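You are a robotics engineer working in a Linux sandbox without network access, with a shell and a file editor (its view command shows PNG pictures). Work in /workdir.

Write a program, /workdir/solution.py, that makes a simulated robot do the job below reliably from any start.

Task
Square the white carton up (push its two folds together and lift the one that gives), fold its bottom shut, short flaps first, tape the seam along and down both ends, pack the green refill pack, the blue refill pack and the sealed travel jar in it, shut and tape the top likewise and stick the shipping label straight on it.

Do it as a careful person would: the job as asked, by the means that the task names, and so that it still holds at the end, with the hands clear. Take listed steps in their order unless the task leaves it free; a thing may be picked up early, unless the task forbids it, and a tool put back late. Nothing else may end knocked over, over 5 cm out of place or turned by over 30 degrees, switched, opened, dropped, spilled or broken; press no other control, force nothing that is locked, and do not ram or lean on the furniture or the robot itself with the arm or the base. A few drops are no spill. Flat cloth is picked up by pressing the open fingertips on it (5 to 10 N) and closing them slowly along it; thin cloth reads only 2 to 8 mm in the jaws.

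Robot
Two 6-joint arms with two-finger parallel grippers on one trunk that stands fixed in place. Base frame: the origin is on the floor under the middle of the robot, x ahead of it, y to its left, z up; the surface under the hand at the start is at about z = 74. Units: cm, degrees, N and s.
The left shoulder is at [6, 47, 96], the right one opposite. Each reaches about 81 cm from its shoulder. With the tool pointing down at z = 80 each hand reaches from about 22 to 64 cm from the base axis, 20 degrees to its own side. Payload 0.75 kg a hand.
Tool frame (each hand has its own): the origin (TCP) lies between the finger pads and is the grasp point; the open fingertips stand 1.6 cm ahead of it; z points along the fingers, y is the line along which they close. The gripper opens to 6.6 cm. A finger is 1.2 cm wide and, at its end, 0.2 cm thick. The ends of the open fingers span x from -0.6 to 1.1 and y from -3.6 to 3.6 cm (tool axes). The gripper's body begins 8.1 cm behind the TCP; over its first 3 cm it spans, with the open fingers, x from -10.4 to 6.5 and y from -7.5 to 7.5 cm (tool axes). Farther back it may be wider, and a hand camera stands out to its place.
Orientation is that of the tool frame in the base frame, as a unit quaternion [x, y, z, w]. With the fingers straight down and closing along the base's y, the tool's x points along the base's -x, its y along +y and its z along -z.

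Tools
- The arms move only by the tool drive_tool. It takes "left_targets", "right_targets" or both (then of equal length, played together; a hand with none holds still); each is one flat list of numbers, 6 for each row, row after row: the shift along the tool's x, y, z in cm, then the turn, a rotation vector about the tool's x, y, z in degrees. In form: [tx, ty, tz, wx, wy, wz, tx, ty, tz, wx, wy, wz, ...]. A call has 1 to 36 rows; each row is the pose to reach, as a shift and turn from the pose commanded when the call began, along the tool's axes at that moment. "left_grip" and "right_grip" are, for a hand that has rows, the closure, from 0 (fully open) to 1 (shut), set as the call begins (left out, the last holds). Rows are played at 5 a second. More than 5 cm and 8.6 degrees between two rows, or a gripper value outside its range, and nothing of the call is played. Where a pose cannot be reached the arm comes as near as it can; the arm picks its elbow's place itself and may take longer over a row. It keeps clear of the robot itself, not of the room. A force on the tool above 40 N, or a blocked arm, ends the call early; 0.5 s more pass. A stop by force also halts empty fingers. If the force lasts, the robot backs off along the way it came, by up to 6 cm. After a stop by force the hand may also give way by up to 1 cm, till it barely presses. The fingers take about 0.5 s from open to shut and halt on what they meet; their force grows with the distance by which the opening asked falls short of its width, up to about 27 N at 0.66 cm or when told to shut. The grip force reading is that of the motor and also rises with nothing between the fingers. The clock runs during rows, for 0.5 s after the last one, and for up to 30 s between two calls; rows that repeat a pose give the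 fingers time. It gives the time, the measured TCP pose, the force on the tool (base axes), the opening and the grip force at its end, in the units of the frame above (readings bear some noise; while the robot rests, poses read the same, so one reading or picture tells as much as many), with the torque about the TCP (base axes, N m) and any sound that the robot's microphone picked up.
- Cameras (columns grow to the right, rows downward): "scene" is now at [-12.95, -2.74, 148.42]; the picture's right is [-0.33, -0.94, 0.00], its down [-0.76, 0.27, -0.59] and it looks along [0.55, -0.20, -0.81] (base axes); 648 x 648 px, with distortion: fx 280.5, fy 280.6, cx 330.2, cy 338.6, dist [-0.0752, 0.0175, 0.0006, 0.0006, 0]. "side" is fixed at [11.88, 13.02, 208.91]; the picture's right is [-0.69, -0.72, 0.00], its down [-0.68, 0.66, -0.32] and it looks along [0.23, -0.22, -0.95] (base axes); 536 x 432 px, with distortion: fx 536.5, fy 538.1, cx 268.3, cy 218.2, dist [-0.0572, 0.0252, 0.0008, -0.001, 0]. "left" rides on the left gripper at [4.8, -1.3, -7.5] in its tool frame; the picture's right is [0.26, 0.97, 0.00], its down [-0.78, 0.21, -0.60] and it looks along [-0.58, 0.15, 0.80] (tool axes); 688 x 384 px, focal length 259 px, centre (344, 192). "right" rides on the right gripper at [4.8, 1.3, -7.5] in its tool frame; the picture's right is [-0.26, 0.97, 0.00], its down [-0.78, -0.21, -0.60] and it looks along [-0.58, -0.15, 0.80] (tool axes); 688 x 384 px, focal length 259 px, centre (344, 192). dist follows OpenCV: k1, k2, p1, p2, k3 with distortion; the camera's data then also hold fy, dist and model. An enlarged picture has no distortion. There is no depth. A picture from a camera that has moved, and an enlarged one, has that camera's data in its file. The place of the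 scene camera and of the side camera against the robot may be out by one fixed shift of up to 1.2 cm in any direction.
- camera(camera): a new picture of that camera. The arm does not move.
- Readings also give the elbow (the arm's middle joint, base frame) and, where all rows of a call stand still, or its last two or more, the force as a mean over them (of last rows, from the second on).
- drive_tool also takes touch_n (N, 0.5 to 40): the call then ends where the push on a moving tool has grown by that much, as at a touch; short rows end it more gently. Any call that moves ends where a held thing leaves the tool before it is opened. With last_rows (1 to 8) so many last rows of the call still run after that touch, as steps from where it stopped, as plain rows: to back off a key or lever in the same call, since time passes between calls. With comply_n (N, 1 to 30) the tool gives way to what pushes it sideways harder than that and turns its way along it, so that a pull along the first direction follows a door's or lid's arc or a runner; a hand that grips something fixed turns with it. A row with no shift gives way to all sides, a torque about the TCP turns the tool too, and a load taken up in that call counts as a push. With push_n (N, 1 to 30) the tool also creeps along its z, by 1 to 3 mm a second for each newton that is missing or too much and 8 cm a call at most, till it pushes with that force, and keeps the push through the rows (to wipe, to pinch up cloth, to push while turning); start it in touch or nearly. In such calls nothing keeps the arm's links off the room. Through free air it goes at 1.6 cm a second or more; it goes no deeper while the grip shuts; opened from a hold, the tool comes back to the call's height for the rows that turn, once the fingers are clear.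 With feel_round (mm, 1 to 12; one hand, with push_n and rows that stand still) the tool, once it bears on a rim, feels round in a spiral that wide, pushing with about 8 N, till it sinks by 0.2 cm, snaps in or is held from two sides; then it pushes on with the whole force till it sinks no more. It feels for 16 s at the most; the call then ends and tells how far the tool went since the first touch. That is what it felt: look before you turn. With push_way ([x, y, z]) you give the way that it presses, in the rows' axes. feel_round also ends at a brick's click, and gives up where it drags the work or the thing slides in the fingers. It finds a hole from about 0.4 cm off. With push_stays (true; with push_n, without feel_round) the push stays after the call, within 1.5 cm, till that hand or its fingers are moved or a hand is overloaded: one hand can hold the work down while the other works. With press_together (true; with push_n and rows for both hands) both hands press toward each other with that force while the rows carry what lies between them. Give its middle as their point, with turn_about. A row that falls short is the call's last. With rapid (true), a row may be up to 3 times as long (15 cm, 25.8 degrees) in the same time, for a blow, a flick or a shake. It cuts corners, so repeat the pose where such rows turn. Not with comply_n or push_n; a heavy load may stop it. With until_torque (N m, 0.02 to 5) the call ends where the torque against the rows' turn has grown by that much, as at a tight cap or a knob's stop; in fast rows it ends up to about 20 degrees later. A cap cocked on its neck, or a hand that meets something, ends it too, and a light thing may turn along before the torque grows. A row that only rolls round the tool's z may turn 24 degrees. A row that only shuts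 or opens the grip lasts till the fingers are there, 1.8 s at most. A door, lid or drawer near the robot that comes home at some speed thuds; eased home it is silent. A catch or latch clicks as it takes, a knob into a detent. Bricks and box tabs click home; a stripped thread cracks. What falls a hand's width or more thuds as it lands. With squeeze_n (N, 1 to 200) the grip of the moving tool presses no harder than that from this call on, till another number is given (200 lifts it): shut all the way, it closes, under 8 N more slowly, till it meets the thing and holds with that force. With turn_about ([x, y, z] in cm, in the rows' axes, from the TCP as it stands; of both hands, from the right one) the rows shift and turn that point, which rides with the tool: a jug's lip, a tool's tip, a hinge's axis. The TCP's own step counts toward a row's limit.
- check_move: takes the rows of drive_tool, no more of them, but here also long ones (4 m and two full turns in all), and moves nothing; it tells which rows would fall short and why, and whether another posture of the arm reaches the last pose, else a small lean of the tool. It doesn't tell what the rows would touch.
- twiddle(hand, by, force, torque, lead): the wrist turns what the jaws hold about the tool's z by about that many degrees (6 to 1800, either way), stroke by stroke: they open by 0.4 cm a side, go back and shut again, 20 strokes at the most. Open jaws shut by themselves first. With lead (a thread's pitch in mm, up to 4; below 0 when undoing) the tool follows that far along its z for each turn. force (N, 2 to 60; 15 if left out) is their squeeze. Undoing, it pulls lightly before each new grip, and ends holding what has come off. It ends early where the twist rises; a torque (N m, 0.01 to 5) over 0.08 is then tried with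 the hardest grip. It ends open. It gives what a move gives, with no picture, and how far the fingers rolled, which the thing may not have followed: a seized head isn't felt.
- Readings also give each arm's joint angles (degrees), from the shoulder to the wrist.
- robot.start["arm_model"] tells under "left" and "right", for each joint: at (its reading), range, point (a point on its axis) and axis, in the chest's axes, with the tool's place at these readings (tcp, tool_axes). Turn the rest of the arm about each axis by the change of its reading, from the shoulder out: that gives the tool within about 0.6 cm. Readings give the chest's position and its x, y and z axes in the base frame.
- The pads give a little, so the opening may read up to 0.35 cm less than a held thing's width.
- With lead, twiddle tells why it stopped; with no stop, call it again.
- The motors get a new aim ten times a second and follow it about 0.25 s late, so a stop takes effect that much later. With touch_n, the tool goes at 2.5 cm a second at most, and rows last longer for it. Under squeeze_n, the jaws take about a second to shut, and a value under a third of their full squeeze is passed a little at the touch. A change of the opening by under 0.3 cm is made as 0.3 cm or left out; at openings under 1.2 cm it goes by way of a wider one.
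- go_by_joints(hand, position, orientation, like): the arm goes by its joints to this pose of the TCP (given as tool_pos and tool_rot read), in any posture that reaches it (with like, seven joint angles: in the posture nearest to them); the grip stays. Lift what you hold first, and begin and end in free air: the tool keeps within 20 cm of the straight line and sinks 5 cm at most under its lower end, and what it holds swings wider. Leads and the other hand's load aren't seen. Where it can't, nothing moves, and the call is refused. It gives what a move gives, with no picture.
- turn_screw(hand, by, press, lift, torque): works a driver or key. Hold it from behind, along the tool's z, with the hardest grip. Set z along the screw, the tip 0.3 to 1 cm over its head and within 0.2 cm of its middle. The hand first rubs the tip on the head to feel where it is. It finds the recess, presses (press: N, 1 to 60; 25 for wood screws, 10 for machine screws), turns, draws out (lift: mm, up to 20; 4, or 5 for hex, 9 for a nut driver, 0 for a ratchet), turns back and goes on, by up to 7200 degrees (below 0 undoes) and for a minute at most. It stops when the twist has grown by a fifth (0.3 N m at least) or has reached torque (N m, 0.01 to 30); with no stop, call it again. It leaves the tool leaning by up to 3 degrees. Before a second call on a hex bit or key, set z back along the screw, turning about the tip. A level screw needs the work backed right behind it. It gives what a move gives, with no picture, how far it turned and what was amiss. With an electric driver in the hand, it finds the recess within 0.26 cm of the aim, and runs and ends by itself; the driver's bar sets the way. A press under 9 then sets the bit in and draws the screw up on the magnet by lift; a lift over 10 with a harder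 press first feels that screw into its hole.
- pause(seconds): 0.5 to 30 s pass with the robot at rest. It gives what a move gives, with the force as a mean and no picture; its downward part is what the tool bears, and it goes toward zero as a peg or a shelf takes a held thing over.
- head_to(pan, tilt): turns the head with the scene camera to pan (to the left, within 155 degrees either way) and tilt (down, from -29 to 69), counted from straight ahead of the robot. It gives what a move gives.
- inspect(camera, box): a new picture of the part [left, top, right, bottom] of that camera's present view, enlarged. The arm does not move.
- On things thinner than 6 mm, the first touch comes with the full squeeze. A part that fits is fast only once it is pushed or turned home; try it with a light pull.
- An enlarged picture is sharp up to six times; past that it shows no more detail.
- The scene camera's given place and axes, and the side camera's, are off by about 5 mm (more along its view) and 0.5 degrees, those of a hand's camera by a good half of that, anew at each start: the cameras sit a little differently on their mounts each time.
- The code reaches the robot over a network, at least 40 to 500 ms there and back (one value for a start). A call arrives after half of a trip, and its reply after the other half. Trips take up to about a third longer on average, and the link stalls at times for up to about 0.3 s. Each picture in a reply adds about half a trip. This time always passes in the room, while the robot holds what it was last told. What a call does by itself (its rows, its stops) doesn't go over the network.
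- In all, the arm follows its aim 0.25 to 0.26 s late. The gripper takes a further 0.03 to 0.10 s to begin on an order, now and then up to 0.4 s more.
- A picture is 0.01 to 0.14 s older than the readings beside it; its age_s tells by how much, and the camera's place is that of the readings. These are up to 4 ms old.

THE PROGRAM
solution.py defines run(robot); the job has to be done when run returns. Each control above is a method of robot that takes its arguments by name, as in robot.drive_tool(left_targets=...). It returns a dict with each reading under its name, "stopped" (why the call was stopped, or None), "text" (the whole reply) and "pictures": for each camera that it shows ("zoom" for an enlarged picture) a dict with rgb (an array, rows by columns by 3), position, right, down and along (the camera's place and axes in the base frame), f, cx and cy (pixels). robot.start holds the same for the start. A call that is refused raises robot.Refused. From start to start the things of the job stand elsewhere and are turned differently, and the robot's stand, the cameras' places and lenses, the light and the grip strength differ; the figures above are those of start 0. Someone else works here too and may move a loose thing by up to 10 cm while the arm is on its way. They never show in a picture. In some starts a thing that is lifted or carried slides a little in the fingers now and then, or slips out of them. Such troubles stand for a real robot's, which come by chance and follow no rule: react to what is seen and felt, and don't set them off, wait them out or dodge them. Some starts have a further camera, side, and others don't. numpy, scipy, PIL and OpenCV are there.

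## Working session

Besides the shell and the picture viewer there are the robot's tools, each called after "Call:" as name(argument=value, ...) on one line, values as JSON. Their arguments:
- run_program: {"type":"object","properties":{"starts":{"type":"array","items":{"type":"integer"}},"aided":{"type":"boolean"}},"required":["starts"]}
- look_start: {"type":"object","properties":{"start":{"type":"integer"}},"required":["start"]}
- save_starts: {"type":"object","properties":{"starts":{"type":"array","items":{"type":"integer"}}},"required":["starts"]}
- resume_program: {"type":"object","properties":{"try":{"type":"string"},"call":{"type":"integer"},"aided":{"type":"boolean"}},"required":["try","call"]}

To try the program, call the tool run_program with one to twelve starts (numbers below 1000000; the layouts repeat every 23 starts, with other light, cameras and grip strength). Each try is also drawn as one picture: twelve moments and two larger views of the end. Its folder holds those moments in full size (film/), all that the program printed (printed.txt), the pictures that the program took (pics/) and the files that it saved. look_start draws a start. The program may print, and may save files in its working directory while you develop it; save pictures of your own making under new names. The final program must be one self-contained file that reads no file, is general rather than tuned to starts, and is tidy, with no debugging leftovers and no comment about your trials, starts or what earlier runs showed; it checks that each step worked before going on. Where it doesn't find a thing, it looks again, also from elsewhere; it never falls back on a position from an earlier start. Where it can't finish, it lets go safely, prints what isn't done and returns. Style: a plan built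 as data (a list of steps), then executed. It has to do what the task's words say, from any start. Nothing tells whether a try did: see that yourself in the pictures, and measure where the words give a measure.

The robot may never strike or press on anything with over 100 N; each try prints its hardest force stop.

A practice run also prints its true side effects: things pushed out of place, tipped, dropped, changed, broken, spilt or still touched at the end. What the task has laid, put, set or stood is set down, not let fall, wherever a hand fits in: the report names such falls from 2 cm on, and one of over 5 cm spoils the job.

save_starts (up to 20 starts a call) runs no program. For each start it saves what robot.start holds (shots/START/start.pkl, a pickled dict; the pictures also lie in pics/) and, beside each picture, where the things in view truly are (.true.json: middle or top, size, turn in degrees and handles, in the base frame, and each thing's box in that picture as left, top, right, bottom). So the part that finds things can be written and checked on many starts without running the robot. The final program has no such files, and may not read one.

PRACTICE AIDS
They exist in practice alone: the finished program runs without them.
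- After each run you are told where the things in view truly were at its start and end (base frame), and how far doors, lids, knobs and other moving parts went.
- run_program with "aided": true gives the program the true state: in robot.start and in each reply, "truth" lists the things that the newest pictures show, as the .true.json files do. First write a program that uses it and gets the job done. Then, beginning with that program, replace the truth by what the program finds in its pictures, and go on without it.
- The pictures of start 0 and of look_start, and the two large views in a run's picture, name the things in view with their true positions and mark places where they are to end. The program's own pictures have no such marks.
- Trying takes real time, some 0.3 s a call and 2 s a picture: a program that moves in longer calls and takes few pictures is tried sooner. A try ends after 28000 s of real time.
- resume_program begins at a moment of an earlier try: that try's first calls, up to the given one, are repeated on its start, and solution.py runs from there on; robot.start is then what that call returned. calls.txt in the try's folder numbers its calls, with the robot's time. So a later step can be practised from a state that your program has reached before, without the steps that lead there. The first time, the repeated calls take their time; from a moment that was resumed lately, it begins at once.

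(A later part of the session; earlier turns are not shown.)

View /workdir/runs/149_start1156/film.png

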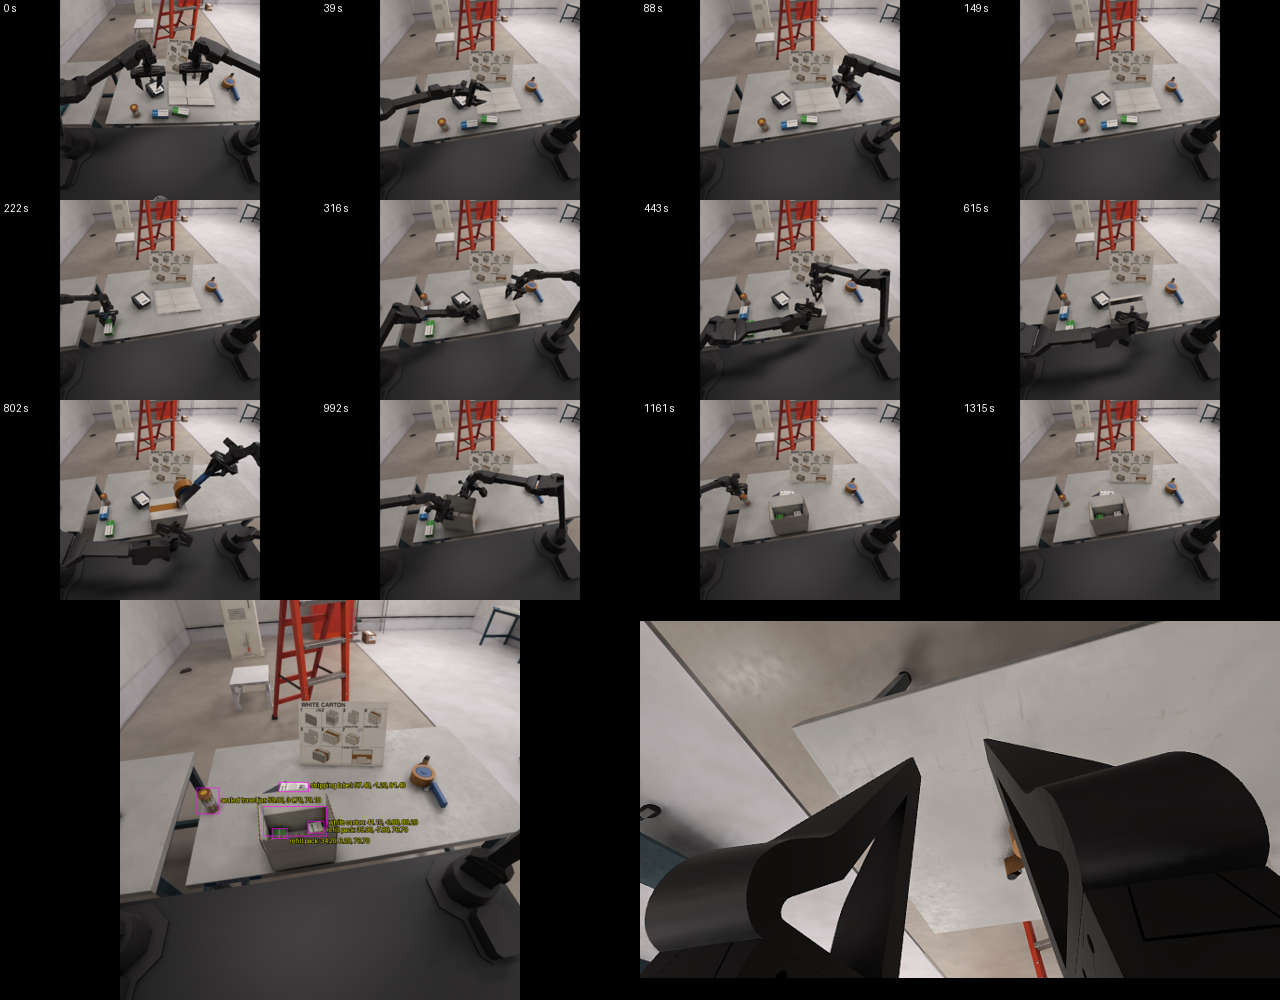

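```bash
cd /workdir; wc -l src/*.py; cat src/f_job.py
```

```text
   127 src/a_geo.py
   324 src/b_arm.py
   180 src/c_eye.py
   154 src/d_fit.py
   120 src/d_model.py
   297 src/e_sight.py
   146 src/e_ways.py
  1004 src/f_job.py
  2352 total
# ---------------------------------------------------------------- the job

class Job(Sight):
    """The steps of the job. `flat` is the frame of the lying carton, in the middle of the wall that it
    lies on; `top` is that of the standing one, in the middle of its upper end. In both, x runs along the
    long walls to the robot's right, y away from the robot and z up."""

    def __init__(self, robot):
        super().__init__(robot)
        self.left, self.right = self.driver.arms
        self.troubles = Trouble, robot.Refused, ValueError

    # ---- choosing places

    def clearance(self, poses, balls, skip=()):
        """The gap between a thing made of balls, at each pose, and the other things."""
        balls = placed(np.asarray(poses), balls)
        return np.min([box_gap(box, balls).min(-1) for box in [PLATFORM, *self.driver.boxes(skip)]], 0)

    def footing(self, poses, points):
        """How far inside the table's front edge these points of a thing stay."""
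        return carry(np.asarray(poses), points)[..., 0].min(-1) - self.edge

    def station(self, places, merit, moves, wish, now=None, skip=()):
        """The place at which the arms have room for all moves, [(arm, ways)], as near as can be to a wish.

        merit(places) is the room that the carton itself has. If the place `now` is nearly as good, it is kept.
        """
        def rated(places, floor):
            rating = merit(places)
            for arm, ways in moves:
                keep = rating > min(rating.max() - 6, floor)
                places, rating = places[keep], rating[keep]
                ways = places[:, None, None] @ np.asarray(ways)
                rating = np.minimum(rating, self.driver.merit(arm, ways, ['carton', *skip]).max(1))
            return places, np.minimum(rating, 2.5)

        places, rating = rated(places, -1)
        away = norm(spot(places) - spot(wish)) + 0.2 * norm(turn_of(inverse(wish) @ places))
        best = np.argmax(rating - 0.04 * away)
        self.margin = rating[best]
        if now is not None and (rated(now[None], -1)[1][0] > min(rating[best] - 0.8, 1.2)
                                or strides(now, places[best], 1.6, 4) < 1):
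            return now
        return places[best]

    def grid(self, z, ys, yaws):
        return np.array([level(x, y, z, yaw) for x, y, yaw in product(self.edge + np.arange(4, 21, 1.5), ys, yaws)])

    def clear_away(self, arm, up=6):
        """Lift a hand off what it touches, and park it."""
        self.driver.nudge(arm, up * Z)
        self.driver.park(arm)

    def press(self, arm, force, toward=0 * Z):
        """Press down, and go on doing so while the other hand works; `toward` is in the carton's axes."""
        self.driver.nudge(arm, self.top[:3, :3] @ toward, step=0.3, rest=8, push_stays=True, **arm.pushing(-Z, force))

    # ---- getting to know the place

    def survey(self):
        driver, calibration = self.driver, self.calibration
        driver.blocks = {'unseen': [(shift(45, -15, 78), vec(40, 70, 6.5)), (shift(78, -20, 87), vec(20, 40, 14))]}
        for arm in driver.arms:
            driver.park(arm, OPEN)
        backdrop = self.eye.look(vec(50, -12, TABLE), 55)
        for arm in driver.arms:
            lags = []
            for pose in calibration.poses(arm, backdrop, 8):
                driver.travel(arm, pose)
                calibration.sight(arm)
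                lags.append(arm.joints(arm.read) - arm.joints(arm.sent))
            arm.sag[1:3] = np.mean(lags, 0)[1:3]
            driver.park(arm)
        calibration.solve()
        if len(calibration.sightings) < 16 or np.median(norm(calibration.misses(calibration.errors))) > 0.2:
            raise Trouble('the fingertips were not seen well enough')
        self.see_all()
        for arm in driver.arms:
            ways = [[tool((x, y, TABLE + z), -Z, Y) for z in (5, -1)]
                    for x in self.edge + np.arange(6, 25, 2) for y in np.arange(-30 + 35 * (arm is self.left), 40, 3)]
            above, below = driver.choose(arm, ways, gap=0)
            driver.travel(arm, above, 0)
            driver.line(arm, shift(-3 * Z) @ above)
            if not driver.line(arm, shift(-1.5 * Z) @ below, step=0.3, touch_n=8):
                if abs(carry(arm.pose, TIP)[2] - TABLE) < 1:
                    calibration.touches.append((arm, arm.read))
            self.clear_away(arm)
        calibration.solve()
        self.see_all()

    # ---- the goods

    def take(self, arm, name, grasp):
        """Pick one of the goods up; tells whether it is in the hand."""
        driver = self.driver
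        driver.travel(arm, shift(8 * Z) @ self.goods[name] @ grasp, OPEN)
        if not self.see_item_from(arm, name):
            return False
        pose = self.goods[name] @ grasp
        driver.line(arm, [shift(5 * Z) @ pose, shift(2.2 * Z) @ pose], step=1.5)
        driver.settle(arm, shift(2.2 * Z) @ pose)
        driver.nudge(arm, -2.4 * Z, step=1)
        if abs(driver.grip(arm, 0) - 2 * GOODS[name][1] + 0.15) < 0.5:
            self.hold = inverse(arm.pose) @ self.goods[name]
            if driver.nudge(arm, 4 * Z, step=1):
                del driver.blocks[name]
                arm.thing, arm.load = name, placed(self.hold, box_balls(GOODS[name]))
                return True
        driver.line(arm, shift(4 * Z) @ arm.aim, OPEN, step=1)
        return False

    def let_go(self, arm):
        """Begin to rise while the jaws still hold, as the hand shifts aside when its joints turn round."""
        self.driver.nudge(arm, (1 - spot(arm.lag)[2]) * Z, step=0.5)
        self.driver.grip(arm, OPEN)
        arm.unload()
        self.driver.nudge(arm, 4 * Z, step=1)

    def set_down(self, arm, place):
        """Stand the held one of the goods on the table."""
        driver, goal = self.driver, place @ inverse(self.hold)
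        driver.travel(arm, shift(3 * Z) @ goal, upright=True, step=3)
        driver.line(arm, shift(-0.7 * Z) @ goal, step=0.6)
        self.set_item(arm.thing, place)
        self.let_go(arm)
        driver.nudge(arm, 3.5 * Z)

    def move_item(self, arm, name, spots):
        """Set one of the goods down on the first of these spots that suits the arm."""
        driver, start = self.driver, self.goods[name]
        grasps = holds(name)
        merit = driver.merit(arm, np.stack(np.broadcast_arrays(start @ grasps, spots[:, None] @ grasps), 2), [name])
        merit = np.minimum(merit, self.clearance(spots, box_balls(GOODS[name]), [name])[:, None] - 0.6)
        for k, g in zip(*np.unravel_index(np.argsort(-np.minimum(merit, 2.4).round(), None, 'stable'), merit.shape)):
            if merit[k, g] < 0:
                return False
            if arm.passes(shift(6 * Z) @ start @ grasps[g], shift(6 * Z) @ spots[k] @ grasps[g]):
                break
        if self.take(arm, name, grasps[g]):
            self.set_down(arm, spots[k])
            if self.see_item_from(arm, name):
                return True
        driver.park(arm)
        self.see_item(name)
        return True

    def spots(self, name, xs, ys, yaws):
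        return np.array([level(x, y, TABLE + GOODS[name][2], yaw) for y, x, yaw in product(ys, xs, yaws)])

    def aside(self, name, pose):
        """Whether one of the goods leaves room for the carton and the left hand; the tall jar has to stand far back."""
        x, y, _ = carry(pose, corners(GOODS[name])).min(0)
        return y > np.interp(x - self.edge, (15, 27), (22, 10)) and (name != 'jar' or x > self.edge + 20)

    def stow(self, name):
        """Stand one of the goods at the left."""
        spots = self.spots(name, np.arange(60, self.edge + 5, -1.5), np.arange(min(self.side_edge - 6, 38), 12, -2), (0, 180))
        spots = spots[[self.aside(name, place) for place in spots]]
        handy = self.driver.merit(self.left, (spots[:, None] @ packing_holds(name))[:, :, None], [name]).max(1) > 1
        return self.move_item(self.left, name, np.concatenate([spots[handy], spots[~handy]]))

    def clear_goods(self):
        """Get the goods out of the way of the carton and the left hand."""
        for _ in range(9):
            waiting = [name for name, pose in self.goods.items() if not self.aside(name, pose)]
            waiting.sort(key=lambda name: -self.goods[name][1, 3])
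            if not waiting:
                return self.driver.park(self.left)
            if not any(self.stow(name) for name in waiting):
                self.driver.park(self.left)
                xs = np.arange(45, self.edge + 7.5, -2.5)
                self.move_item(self.right, waiting[0], self.spots(waiting[0], xs, (8, 5, 2, -1), range(0, 360, 45)))
                self.driver.park(self.right)
        raise Trouble('the goods could not be moved out of the way')

    # ---- squaring the carton up

    def squaring_place(self):
        def merit(places):
            return np.minimum(self.clearance(places, tube_balls((2, 45, 90, 115, 135)), ['carton']),
                              self.footing(places, [(-END, -2, 0), (28, -2, 0)]))

        return self.station(self.grid(TABLE, np.arange(-30, -3), [heading(self.flat)]), merit, [
            (self.left, STOP), (self.right, [[at_fold(27.5, 0.8), at_fold(13, 15)]]),
            (self.right, either([astride_fold(a) for a in (30, 90, 135)])), (self.right, either([DRAG])),
            (self.right, LIPS[:, None] @ [shift(0, 0, z) for z in (-6, 0)])], self.flat, self.flat)

    def clear_gun(self):
        """Draw the tape gun to the right if it leaves too little room for the carton."""
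        self.see_gun()
        gun, places, margins = self.gun, [shift(-away * Y) @ self.gun for away in (0, 8, 16)], []
        for place in places:
            self.set_gun(place)
            self.squaring_place()
            margins.append(min(self.margin, 0.4) - 0.15 * len(margins))
            if self.margin > 0.3:
                break
        self.set_gun(gun)
        self.drag_gun(places[np.argmax(margins)])

    def drag_flat(self):
        """Draw the flat carton to where both hands reach its folds."""
        driver, arm = self.driver, self.right
        for _ in range(5):
            self.see_lying()
            start, goal = self.flat, self.squaring_place()
            if goal is start:
                return
            if self.left.pose[2, 3] < TABLE + 10:
                self.clear_away(self.left)
            vias = between(start, goal, 0.5), shift((spot(goal) - spot(start)) * X) @ start
            ways = [[between(a, b, s) for a, b in ((start, via), (via, goal)) for s in np.linspace(0, 1, 5)] for via in vias]
            way = np.array(max(ways, key=lambda way: min(2, self.clearance(way[2:], tube_balls([2]), ['carton']).min())))
            way = driver.choose(arm, either(way @ DRAG), ['carton'])
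            driver.travel(arm, shift(5 * Z) @ way[0], OPEN)
            if not self.see_lying():
                driver.line(arm, way[0], step=0.8)
                driver.line(arm, way, step=1, push_n=7)
                driver.settle(arm, way[-1], 0.5, X + Y, push_n=7)
                driver.nudge(arm, 8 * Z)
                self.flat = goal
        raise Trouble('the flat carton could not be drawn into reach')

    def feel_table(self, arm, pose):
        """Touch the table at this pose; tells by how much the hand stands higher than it should there."""
        self.driver.line(arm, shift(1.2 * Z) @ pose, step=1.5)
        self.driver.line(arm, shift(-1.4 * Z) @ pose, step=0.3, touch_n=7)
        return np.clip(arm.pose[2, 3] - pose[2, 3], -0.5, 0.5)

    def open_folds(self, height):
        """Push the two folds together and lift the right one, which the fingertips meet at this height."""
        driver, left, right = self.driver, self.left, self.right
        _, stop, back = driver.choose(left, self.flat @ STOP, ['carton'], 0)
        driver.travel(left, back, 0)
        driver.travel(right, self.flat @ at_fold(28, 4), 0)
        if self.see_lying((6, 6, 15)):
            return
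        self.feel_table(left, stop)
        for way in 0 * X, 2.6 * self.flat[:3, 0]:
            driver.nudge(left, way, step=0.3, rest=4, push_stays=True, **left.pushing(-Z, 5))
        flat = self.flat @ shift(0, 0, self.feel_table(right, self.flat @ at_fold(27.5, 0.6)))
        driver.settle(right, flat @ at_fold(27.2, height), 0.1, Z)
        flat = shift(spot(right.lag) * Z) @ flat
        way = flat @ [at_fold(x, z) for x, z in ((27, height), (23.5, height), (22.5, 4.5), (22, 6), (21, 10))]
        driver.line(right, way[1:], step=0.5)
        if norm(carry(right.pose, TIP) - carry(left.pose, TIP)) < 36.6:
            arc = flat @ [at_fold(9.3 + 15 * cos(a), 15 * sin(a)) for a in (40, 55, 70, 82)]
            driver.line(right, arc, step=0.8, touch_n=22)
            driver.line(right, [*arc[-2::-1], flat @ at_fold(26, 8), flat @ at_fold(30, 9)], step=1.5)
            self.shear = 25
        else:
            driver.line(right, [way[2], flat @ at_fold(25, 2), flat @ at_fold(28.5, 2)], step=0.8)
        self.see_lying((4, 4, 10), 24)

    def bend_over(self):
        """Push the walls on as far as they go, pressing down on them to keep the carton from sliding."""
        driver, left, right = self.driver, self.left, self.right
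        flat, first = self.flat, self.shear
        keys = flat @ [astride_fold(a) for a in (first, 90, 135)]
        roll = inverse(keys[0]) @ driver.choose(right, either(keys), ['carton'])[0]

        def arc(angles, above):
            return flat @ shift(-1.2, 0, above) @ [astride_fold(a) for a in angles] @ roll

        driver.travel(right, flat @ shift(2.5, 0, 4.5) @ astride_fold(first) @ roll, OPEN)
        driver.line(right, flat @ shift(1.5, 0, 0.3) @ astride_fold(first) @ roll, step=1)
        driver.line(right, arc(np.linspace(first, max(first, 100), 7), 0.3), step=0.8)
        driver.line(right, right.aim, rest=6, push_stays=True, **right.pushing(-Z, 10))
        if carry(left.pose, TIP)[2] < TABLE + 3:
            driver.line(left, shift(3 * Z - 5 * flat[:3, 0]) @ left.aim)
            driver.park(left)
        way = arc(np.linspace(max(first, 100), 135, 5), 0)
        driver.line(right, shift(spot(right.aim) - spot(way[0])) @ way[1:], step=0.6, rest=8, **right.pushing(-Z, 10))
        driver.line(right, [*arc((125, 110, 95), 1.5), *arc([85], 7)], step=1)
        self.shear = 85
        self.see_lying((6, 6, 25), 50)

    def square_up(self):
        """Open the flat carton, and bend its walls so far past the square that they spring back to it."""
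        for height in (0.8, 0.95, 0.65, 0.8, 1.05, 0.7, 0.8, 0.9):
            if self.shear < 15:
                self.drag_flat()
                self.open_folds(height)
            if self.shear >= 15:
                self.bend_over()
            if self.shear > 76:
                return
< truncated lines 299-703 >
...4).max() for arm, ways in option.items()))
            ways = {arm: driver.choose(arm, ways, ['carton'], 4) for arm, ways in option.items()}
            for arm, way in ways.items():
                driver.travel(arm, way[0], 4)
                driver.settle(arm, way[0], 0.3)
            if not self.see_taped():
                break
        driver.lines({arm: way[1] for arm, way in ways.items()}, step=0.8, rest=3)
        driver.lines({arm: way[2:-2] for arm, way in ways.items()}, step=1, turn=5, rest=3)
        hover = goal @ shift(0, 0, 6.4 + 3 - WALL)
        for _ in range(3):
            seen = self.see_carried(hover)
            if self.quality < 0.3 or strides(seen, hover, 1, 4) < 1:
                break
            mends = [hover @ spin(X, share * turn_of(inverse(hover) @ seen)[0]) @ inverse(seen) for share in (0, 0.3, 0.6, 1)]
            mend = max(mends, key=lambda mend: min(0, *(arm.ease(mend @ arm.aim) for arm in ways)))
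            driver.lines({arm: mend @ arm.aim for arm in ways}, step=1, turn=4, rest=3)
        driver.lines({arm: shift(-6.4 * Z) @ arm.aim for arm in ways}, step=1, rest=3)
        driver.lines({arm: shift(0.7 * Z) @ arm.aim @ shift(-4.1 * Z) for arm in ways}, step=0.8)
        self.flaps = np.zeros(4)
        self.set_standing(goal)
        for arm in driver.arms:
            self.clear_away(arm)
        self.see_standing(give=(20, 20, 30, 30))

    def spread_flap(self):
        """Bend the far flap outward, to make room for the hand's camera."""
        driver, left, right = self.driver, self.left, self.right
        for _ in range(5):
            pinch, flare = self.top @ NEAR_PINCH[0], self.top @ FLARE[0]
            driver.travel(left, pinch[0], 5)
            driver.travel(right, flare[0], 0)
            if self.see_standing(give=(0, 0, 0, 0)):
                continue
            driver.line(left, pinch[1], step=1.5)
            driver.grip(left, 0)
            driver.line(right, flare[1:], step=0.8, rest=3)
            driver.line(right, [flare[3], shift(5 * Z) @ flare[2]])
            driver.line(left, [pinch[1], pinch[0]], 5, step=1.2)
            self.flaps[3] = -30
            self.set_standing(self.top)
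            for arm in right, left:
                driver.park(arm)
            self.see_standing(give=(0, 0, 20, 35))
            if self.spread:
                return
        raise Trouble('the far flap does not stay spread')

    def pick_for_packing(self, name, end):
        """Pick one of the goods up; tells the hand's pose, in the carton's axes, at which it is to be let go."""
        driver, arm, grasps = self.driver, self.left, packing_holds(name)
        for _ in range(5):
            ways = [[shift(z * Z) @ self.goods[name] @ grasp for z in (0, 8)] + [self.top @ packed(name, end, 12) @ grasps[0]]
                    for grasp in grasps]
            if driver.merit(arm, ways, [name, 'carton']).max() < 0.3 and self.stow(name):
                continue
            grasp = inverse(self.goods[name]) @ driver.choose(arm, ways, [name, 'carton'])[0]
            if self.take(arm, name, grasp):
                return packed(name, end) @ grasps[0] @ inverse(grasp) @ inverse(self.hold)
            driver.park(arm)
            self.see_item(name)
        raise Trouble(f'the {name} could not be picked up')

    def peek(self):
        """Bring the left hand's camera over the open carton."""
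        self.driver.travel(self.left, self.top @ PEEK, OPEN)
        self.see_standing(give=(0, 0, 0, 0))

    def between_packs(self):
        """The x nearest to the carton's middle at which the two packs leave room for the jar."""
        self.peek()
        left, right = (self.see_packed(name, end) for name, end in (('green pack', -1), ('blue pack', 1)))
        return 0.3 if left is None or right is None else np.median([spot(left)[0] + 5.9, 0.3, spot(right)[0] - 5.9])

    def lower(self, place):
        """Lower what the left hand holds onto the carton's floor; where it lands on something, step aside."""
        driver, arm = self.driver, self.left
        for aside in 0, -0.9, 0.9, -1.8, 1.8:
            goal = self.top @ shift(aside * X) @ place
            for z in 6, 2:
                driver.line(arm, shift(spot(arm.lag) * (X + Y) + z * Z) @ goal, step=1.2)
                driver.settle(arm, shift(z * Z) @ goal, 0.25, X + Y)
            driver.nudge(arm, -3 * Z, step=0.5)
            if spot(arm.pose - goal)[2] < 1.6:
                return goal
            driver.nudge(arm, 6 * Z, step=1)
        raise Trouble(f'the {arm.thing} does not get down into the carton')

    def pack(self, name, end):
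        """Set one of the goods down in the carton, at its left (-1) or right (1) end or between the others (0)."""
        driver, arm = self.driver, self.left
        if name not in driver.blocks:
            self.peek()
            if self.see_inside(name):
                return
            driver.park(arm)
            self.see_item(name)
        aside, back = shift(0 if end else self.between_packs(), 0, 0), shift(4 * min(end, 0) * X)
        place = aside @ self.pick_for_packing(name, end)
        for _ in range(4):
            driver.travel(arm, self.top @ shift(22 * Z) @ back @ place, upright=True, step=3)
            if not self.see_standing(give=(0, 0, 0, 0)):
                break
        driver.line(arm, arm.lag @ shift(17 * Z) @ self.top @ place, step=1.2)
        driver.settle(arm, shift(17 * Z) @ self.top @ place, 0.25, X + Y)
        goal = self.lower(place)
        self.let_go(arm)
        driver.line(arm, shift(14 * Z) @ goal, step=1.5)
        driver.line(arm, self.top @ [shift(19 * Z) @ back @ place, PEEK])
        if self.see_packed(name, end) is None and not self.see_inside(name):
            raise Trouble(f'the {name} is not in the carton')

    # ---- the label

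    def labelling_place(self):
        """Chooses how the hand is swung on the label; gives the place at which the carton lets it work so."""
        driver, best = self.driver, None
        places = self.grid(ON_BOTTOM, np.arange(-25, -3, 1.5), range(-110, -44, 5))
        for swing in range(0, 61, 10):
            approach = self.label @ label_approach(swing)
            hand = self.left.balls(approach, 3).reshape(-1, 4)
            reach = driver.merit(self.left, approach[None], ['label', 'feeder', 'carton'], 3)[0]

            def merit(places):
                gaps = [box_gap((place @ shift(0, 0, -WALL), vec(END, SIDE, WALL) + 0.5), hand).min() for place in places]
                return np.minimum(np.minimum(self.standing_room(places), gaps), reach)

            place = self.station(places, merit, [
                (self.left, [LABEL_SPOT @ label_laying(swing)[[0, -2]]]), (self.right, on_top(1)),
                *[(arm, end_hold(-arm.side)[:, :1]) for arm in driver.arms]],
                self.top, self.top)
            rating = min(self.margin, 1.5) + (place is self.top) - swing / 100
            if best is None or rating > best[0]:
                best = rating, swing, place
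            if rating > 1.7:
                break
        self.swing = best[1]
        self.margin = best[0]
        return best[2]

    def slide_carton(self, goal, has_moved):
        """Take the carton by its end walls between both hands, and slide it to a new place."""
        driver = self.driver
        ways = {arm: driver.choose(arm, np.hstack([self.top @ end_hold(-arm.side), goal @ end_hold(-arm.side)[:, ::-1]]), ['carton'], 5)
                for arm in driver.arms}
        for arm, way in ways.items():
            driver.travel(arm, way[0], 5)
            driver.settle(arm, way[0], 0.3)
        if not has_moved():
            driver.lines({arm: arm.lag @ way[1] for arm, way in ways.items()}, step=0.8, rest=3)
            driver.lines({arm: shift(0.6 * Z + spot(arm.lag) * X) @ way[2] for arm, way in ways.items()}, step=0.8, turn=3, rest=3)
            driver.lines({arm: way[3] for arm, way in ways.items()}, step=1)
            self.set_standing(goal)
        for arm in driver.arms:
            driver.park(arm)
        has_moved()

    def take_label(self):
        """Pinch the end that juts out of the feeder, and peel the label off."""
        driver, arm = self.driver, self.left
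        self.see_taped()
        for _ in range(6):
            self.see_label()
            goal = self.labelling_place()
            if goal is not self.top:
                self.slide_carton(goal, self.see_taped)
                continue
            approach = self.label @ label_approach(self.swing)
            driver.travel(arm, approach[0], 3)
            driver.settle(arm, approach[0], 0.15)
            driver.line(arm, arm.lag @ approach[1], step=0.8)
            driver.settle(arm, approach[1], 0.15)
            driver.grip(arm, 0)
            driver.line(arm, self.label @ [label_pinch(self.swing, x, z) for x, z in ((0.3, 2), (0.8, 4), (1.5, 7), (1.5, 14))], step=0.7)
            arm.load = placed(inverse(label_pinch(self.swing, pitch=-12)), box_balls(LABEL))
            del driver.blocks['label']
            driver.travel(arm, self.top @ LABEL_SPOT @ label_pinch(self.swing, 2, 11), step=2)
            arm.unload()
            if self.locate(self.features(spot(self.label), 12), LABEL_MODEL, self.label, (3, 3, 15))[1] < 0.6:
                return
        raise Trouble('the label could not be taken')

    def lay_label(self):
        """Turn the hanging label straight, and lay it down."""
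        driver, arm = self.driver, self.left
        for _ in range(4):
            if not self.see_taped():
                break
            driver.line(arm, self.top @ LABEL_SPOT @ label_pinch(self.swing, 2, 11))
        place, way = self.top @ LABEL_SPOT, label_laying(self.swing)
        driver.settle(arm, place @ way[0], 0.2)
        for _ in range(4):
            hanging = shift(spot(arm.pose - place @ way[0]) * Z) @ self.top @ LABEL_SPOT @ shift(2, 0, 8.5)
            seen = self.see_held_label(hanging)
            if self.quality < 0.3 or strides(seen, hanging, 0.4, 1.2) < 1:
                break
            place = hanging @ inverse(seen) @ shift(spot(arm.pose - place @ way[0]) * (X + Y)) @ place
            driver.line(arm, hanging @ inverse(seen) @ arm.aim, turn=3, rest=3)
        for pose in place @ way[1:-1]:
            driver.line(arm, shift(spot(arm.lag) * vec(1, 1, 0.6)) @ pose, step=0.5)

    def dab(self, x):
        """Press on the label with both fingertips of the right hand."""
        driver, arm, place = self.driver, self.right, self.top @ LABEL_SPOT
        above, on = driver.choose(arm, either(place @ [dabbing(x, z) for z in (3.5, 0)]), ['carton'], 4)
        driver.travel(arm, above, 4)
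        driver.line(arm, shift(spot(arm.lag) * (X + Y)) @ on, step=0.8)
        self.press(arm, 9)

    def press_label(self):
        """Let go of the label while the right hand holds it, and press it on all along."""
        driver, left, right = self.driver, self.left, self.right
        self.dab(2)
        driver.grip(left, 1.2)
        driver.nudge(left, self.top[:3, :3] @ (-5.5, 0, 0), step=0.6)
        driver.nudge(left, self.top[:3, :3] @ (-6, 0, 5), step=1)
        driver.park(left)
        for x in 4.3, 0, -2.2, -4.3:
            driver.nudge(right, 4 * Z)
            self.dab(x)
        self.clear_away(right)
        self.see_taped()
        place = self.top @ LABEL_SPOT
        self.stuck = self.find('label on the carton', STUCK_LABEL_MODEL, place, [(3, 3, 20)], 0.4)
        if strides(place, self.stuck, 2.5, 5) > 1:
            raise Trouble('the label is not straight')

    # ---- getting out of trouble

    def withdraw(self, arm):
        """Lift a hand off its work, put back what it holds, and park it."""
        driver, thing = self.driver, arm.thing
        if thing is None or arm.gap < 1.2:
            arm.unload()
            driver.grip(arm, max(arm.gap, 3))
        inward = unit((arm.shoulder - spot(arm.aim)) * (X + Y))
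        lifts = np.array([shift(up * Z + reach * inward) @ arm.aim for up, reach in product((10, 5, 0), (0, 3, 6, 10))])
        if arm.pose[2, 3] < ON_FLAPS + 10 or arm.thing == 'gun':
            driver.line(arm, lifts[np.argmax(np.minimum(arm.ease(lifts), 0))], step=1)
        if arm.thing == 'gun':
            self.put_gun_back()
        elif arm.thing:
            self.set_down(arm, self.goods[thing])
        driver.park(arm)
        with suppress(Trouble):
            if thing == 'gun':
                self.see_gun()
            elif thing:
                self.see_item(thing)

    def recover(self):
        """Bring both hands to rest and look at the carton anew; tells whether the hands are at rest."""
        busy = [self.right, self.left]
        for arm in busy * 2:
            with suppress(*self.troubles):
                if arm in busy:
                    self.withdraw(arm)
                    busy.remove(arm)
        with suppress(*self.troubles):
            if 'unseen' not in self.driver.blocks:
                self.see_carton()
        return not busy


# ---------------------------------------------------------------- the plan
# Each step is what it does and its actions. After a trouble the hands let go, and the step begins anew.

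def shutting(end):
    return [(f'fold the short flaps of the {end}', [(Job.fold_short_flaps,)]),
            (f'shut and tape the {end}', [(Job.shut_long_flaps,), (Job.take_gun,), (Job.reach_wall,), (Job.tape_left_wall,),
                                          (Job.tape_top,), (Job.tape_right_wall,), (Job.put_gun_back,), (Job.check_tape,)])]


PLAN = [('find the things', [(Job.survey,)]),
        ('make room for the carton', [(Job.clear_goods,), (Job.clear_gun,)]),
        ('square the carton up', [(Job.square_up,)]),
        ('stand it with its bottom up', [(Job.stand_up,)]),
        *shutting('bottom'),
        ('turn it over', [(Job.turn_over,)]),
        ('spread its far flap', [(Job.spread_flap,)]),
        ('pack the green refill pack', [(Job.pack, 'green pack', -1)]),
        ('pack the blue refill pack', [(Job.pack, 'blue pack', 1)]),
        ('pack the travel jar', [(Job.pack, 'jar', 0)]),
        *shutting('top'),
        ('stick the label on', [(Job.take_label,), (Job.lay_label,), (Job.press_label,)])]
TRIES = 4


def carry_out(job, title, actions):
    """Tells whether the step was done."""
    for _ in range(TRIES):
        try:
            for action, *arguments in actions:
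                action(job, *arguments)
            return True
        except job.troubles as trouble:
            print(f'Could not {title}: {trouble}.')
            if not job.recover():
                break
    return False


def execute(job, plan):
    for number, (title, actions) in enumerate(plan):
        if not carry_out(job, title, actions):
            print('Not done:', '; '.join(title for title, _ in plan[number:]))
            return
    print('The carton is packed, taped and labelled.')


def run(robot):
    execute(Job(robot), PLAN)
```

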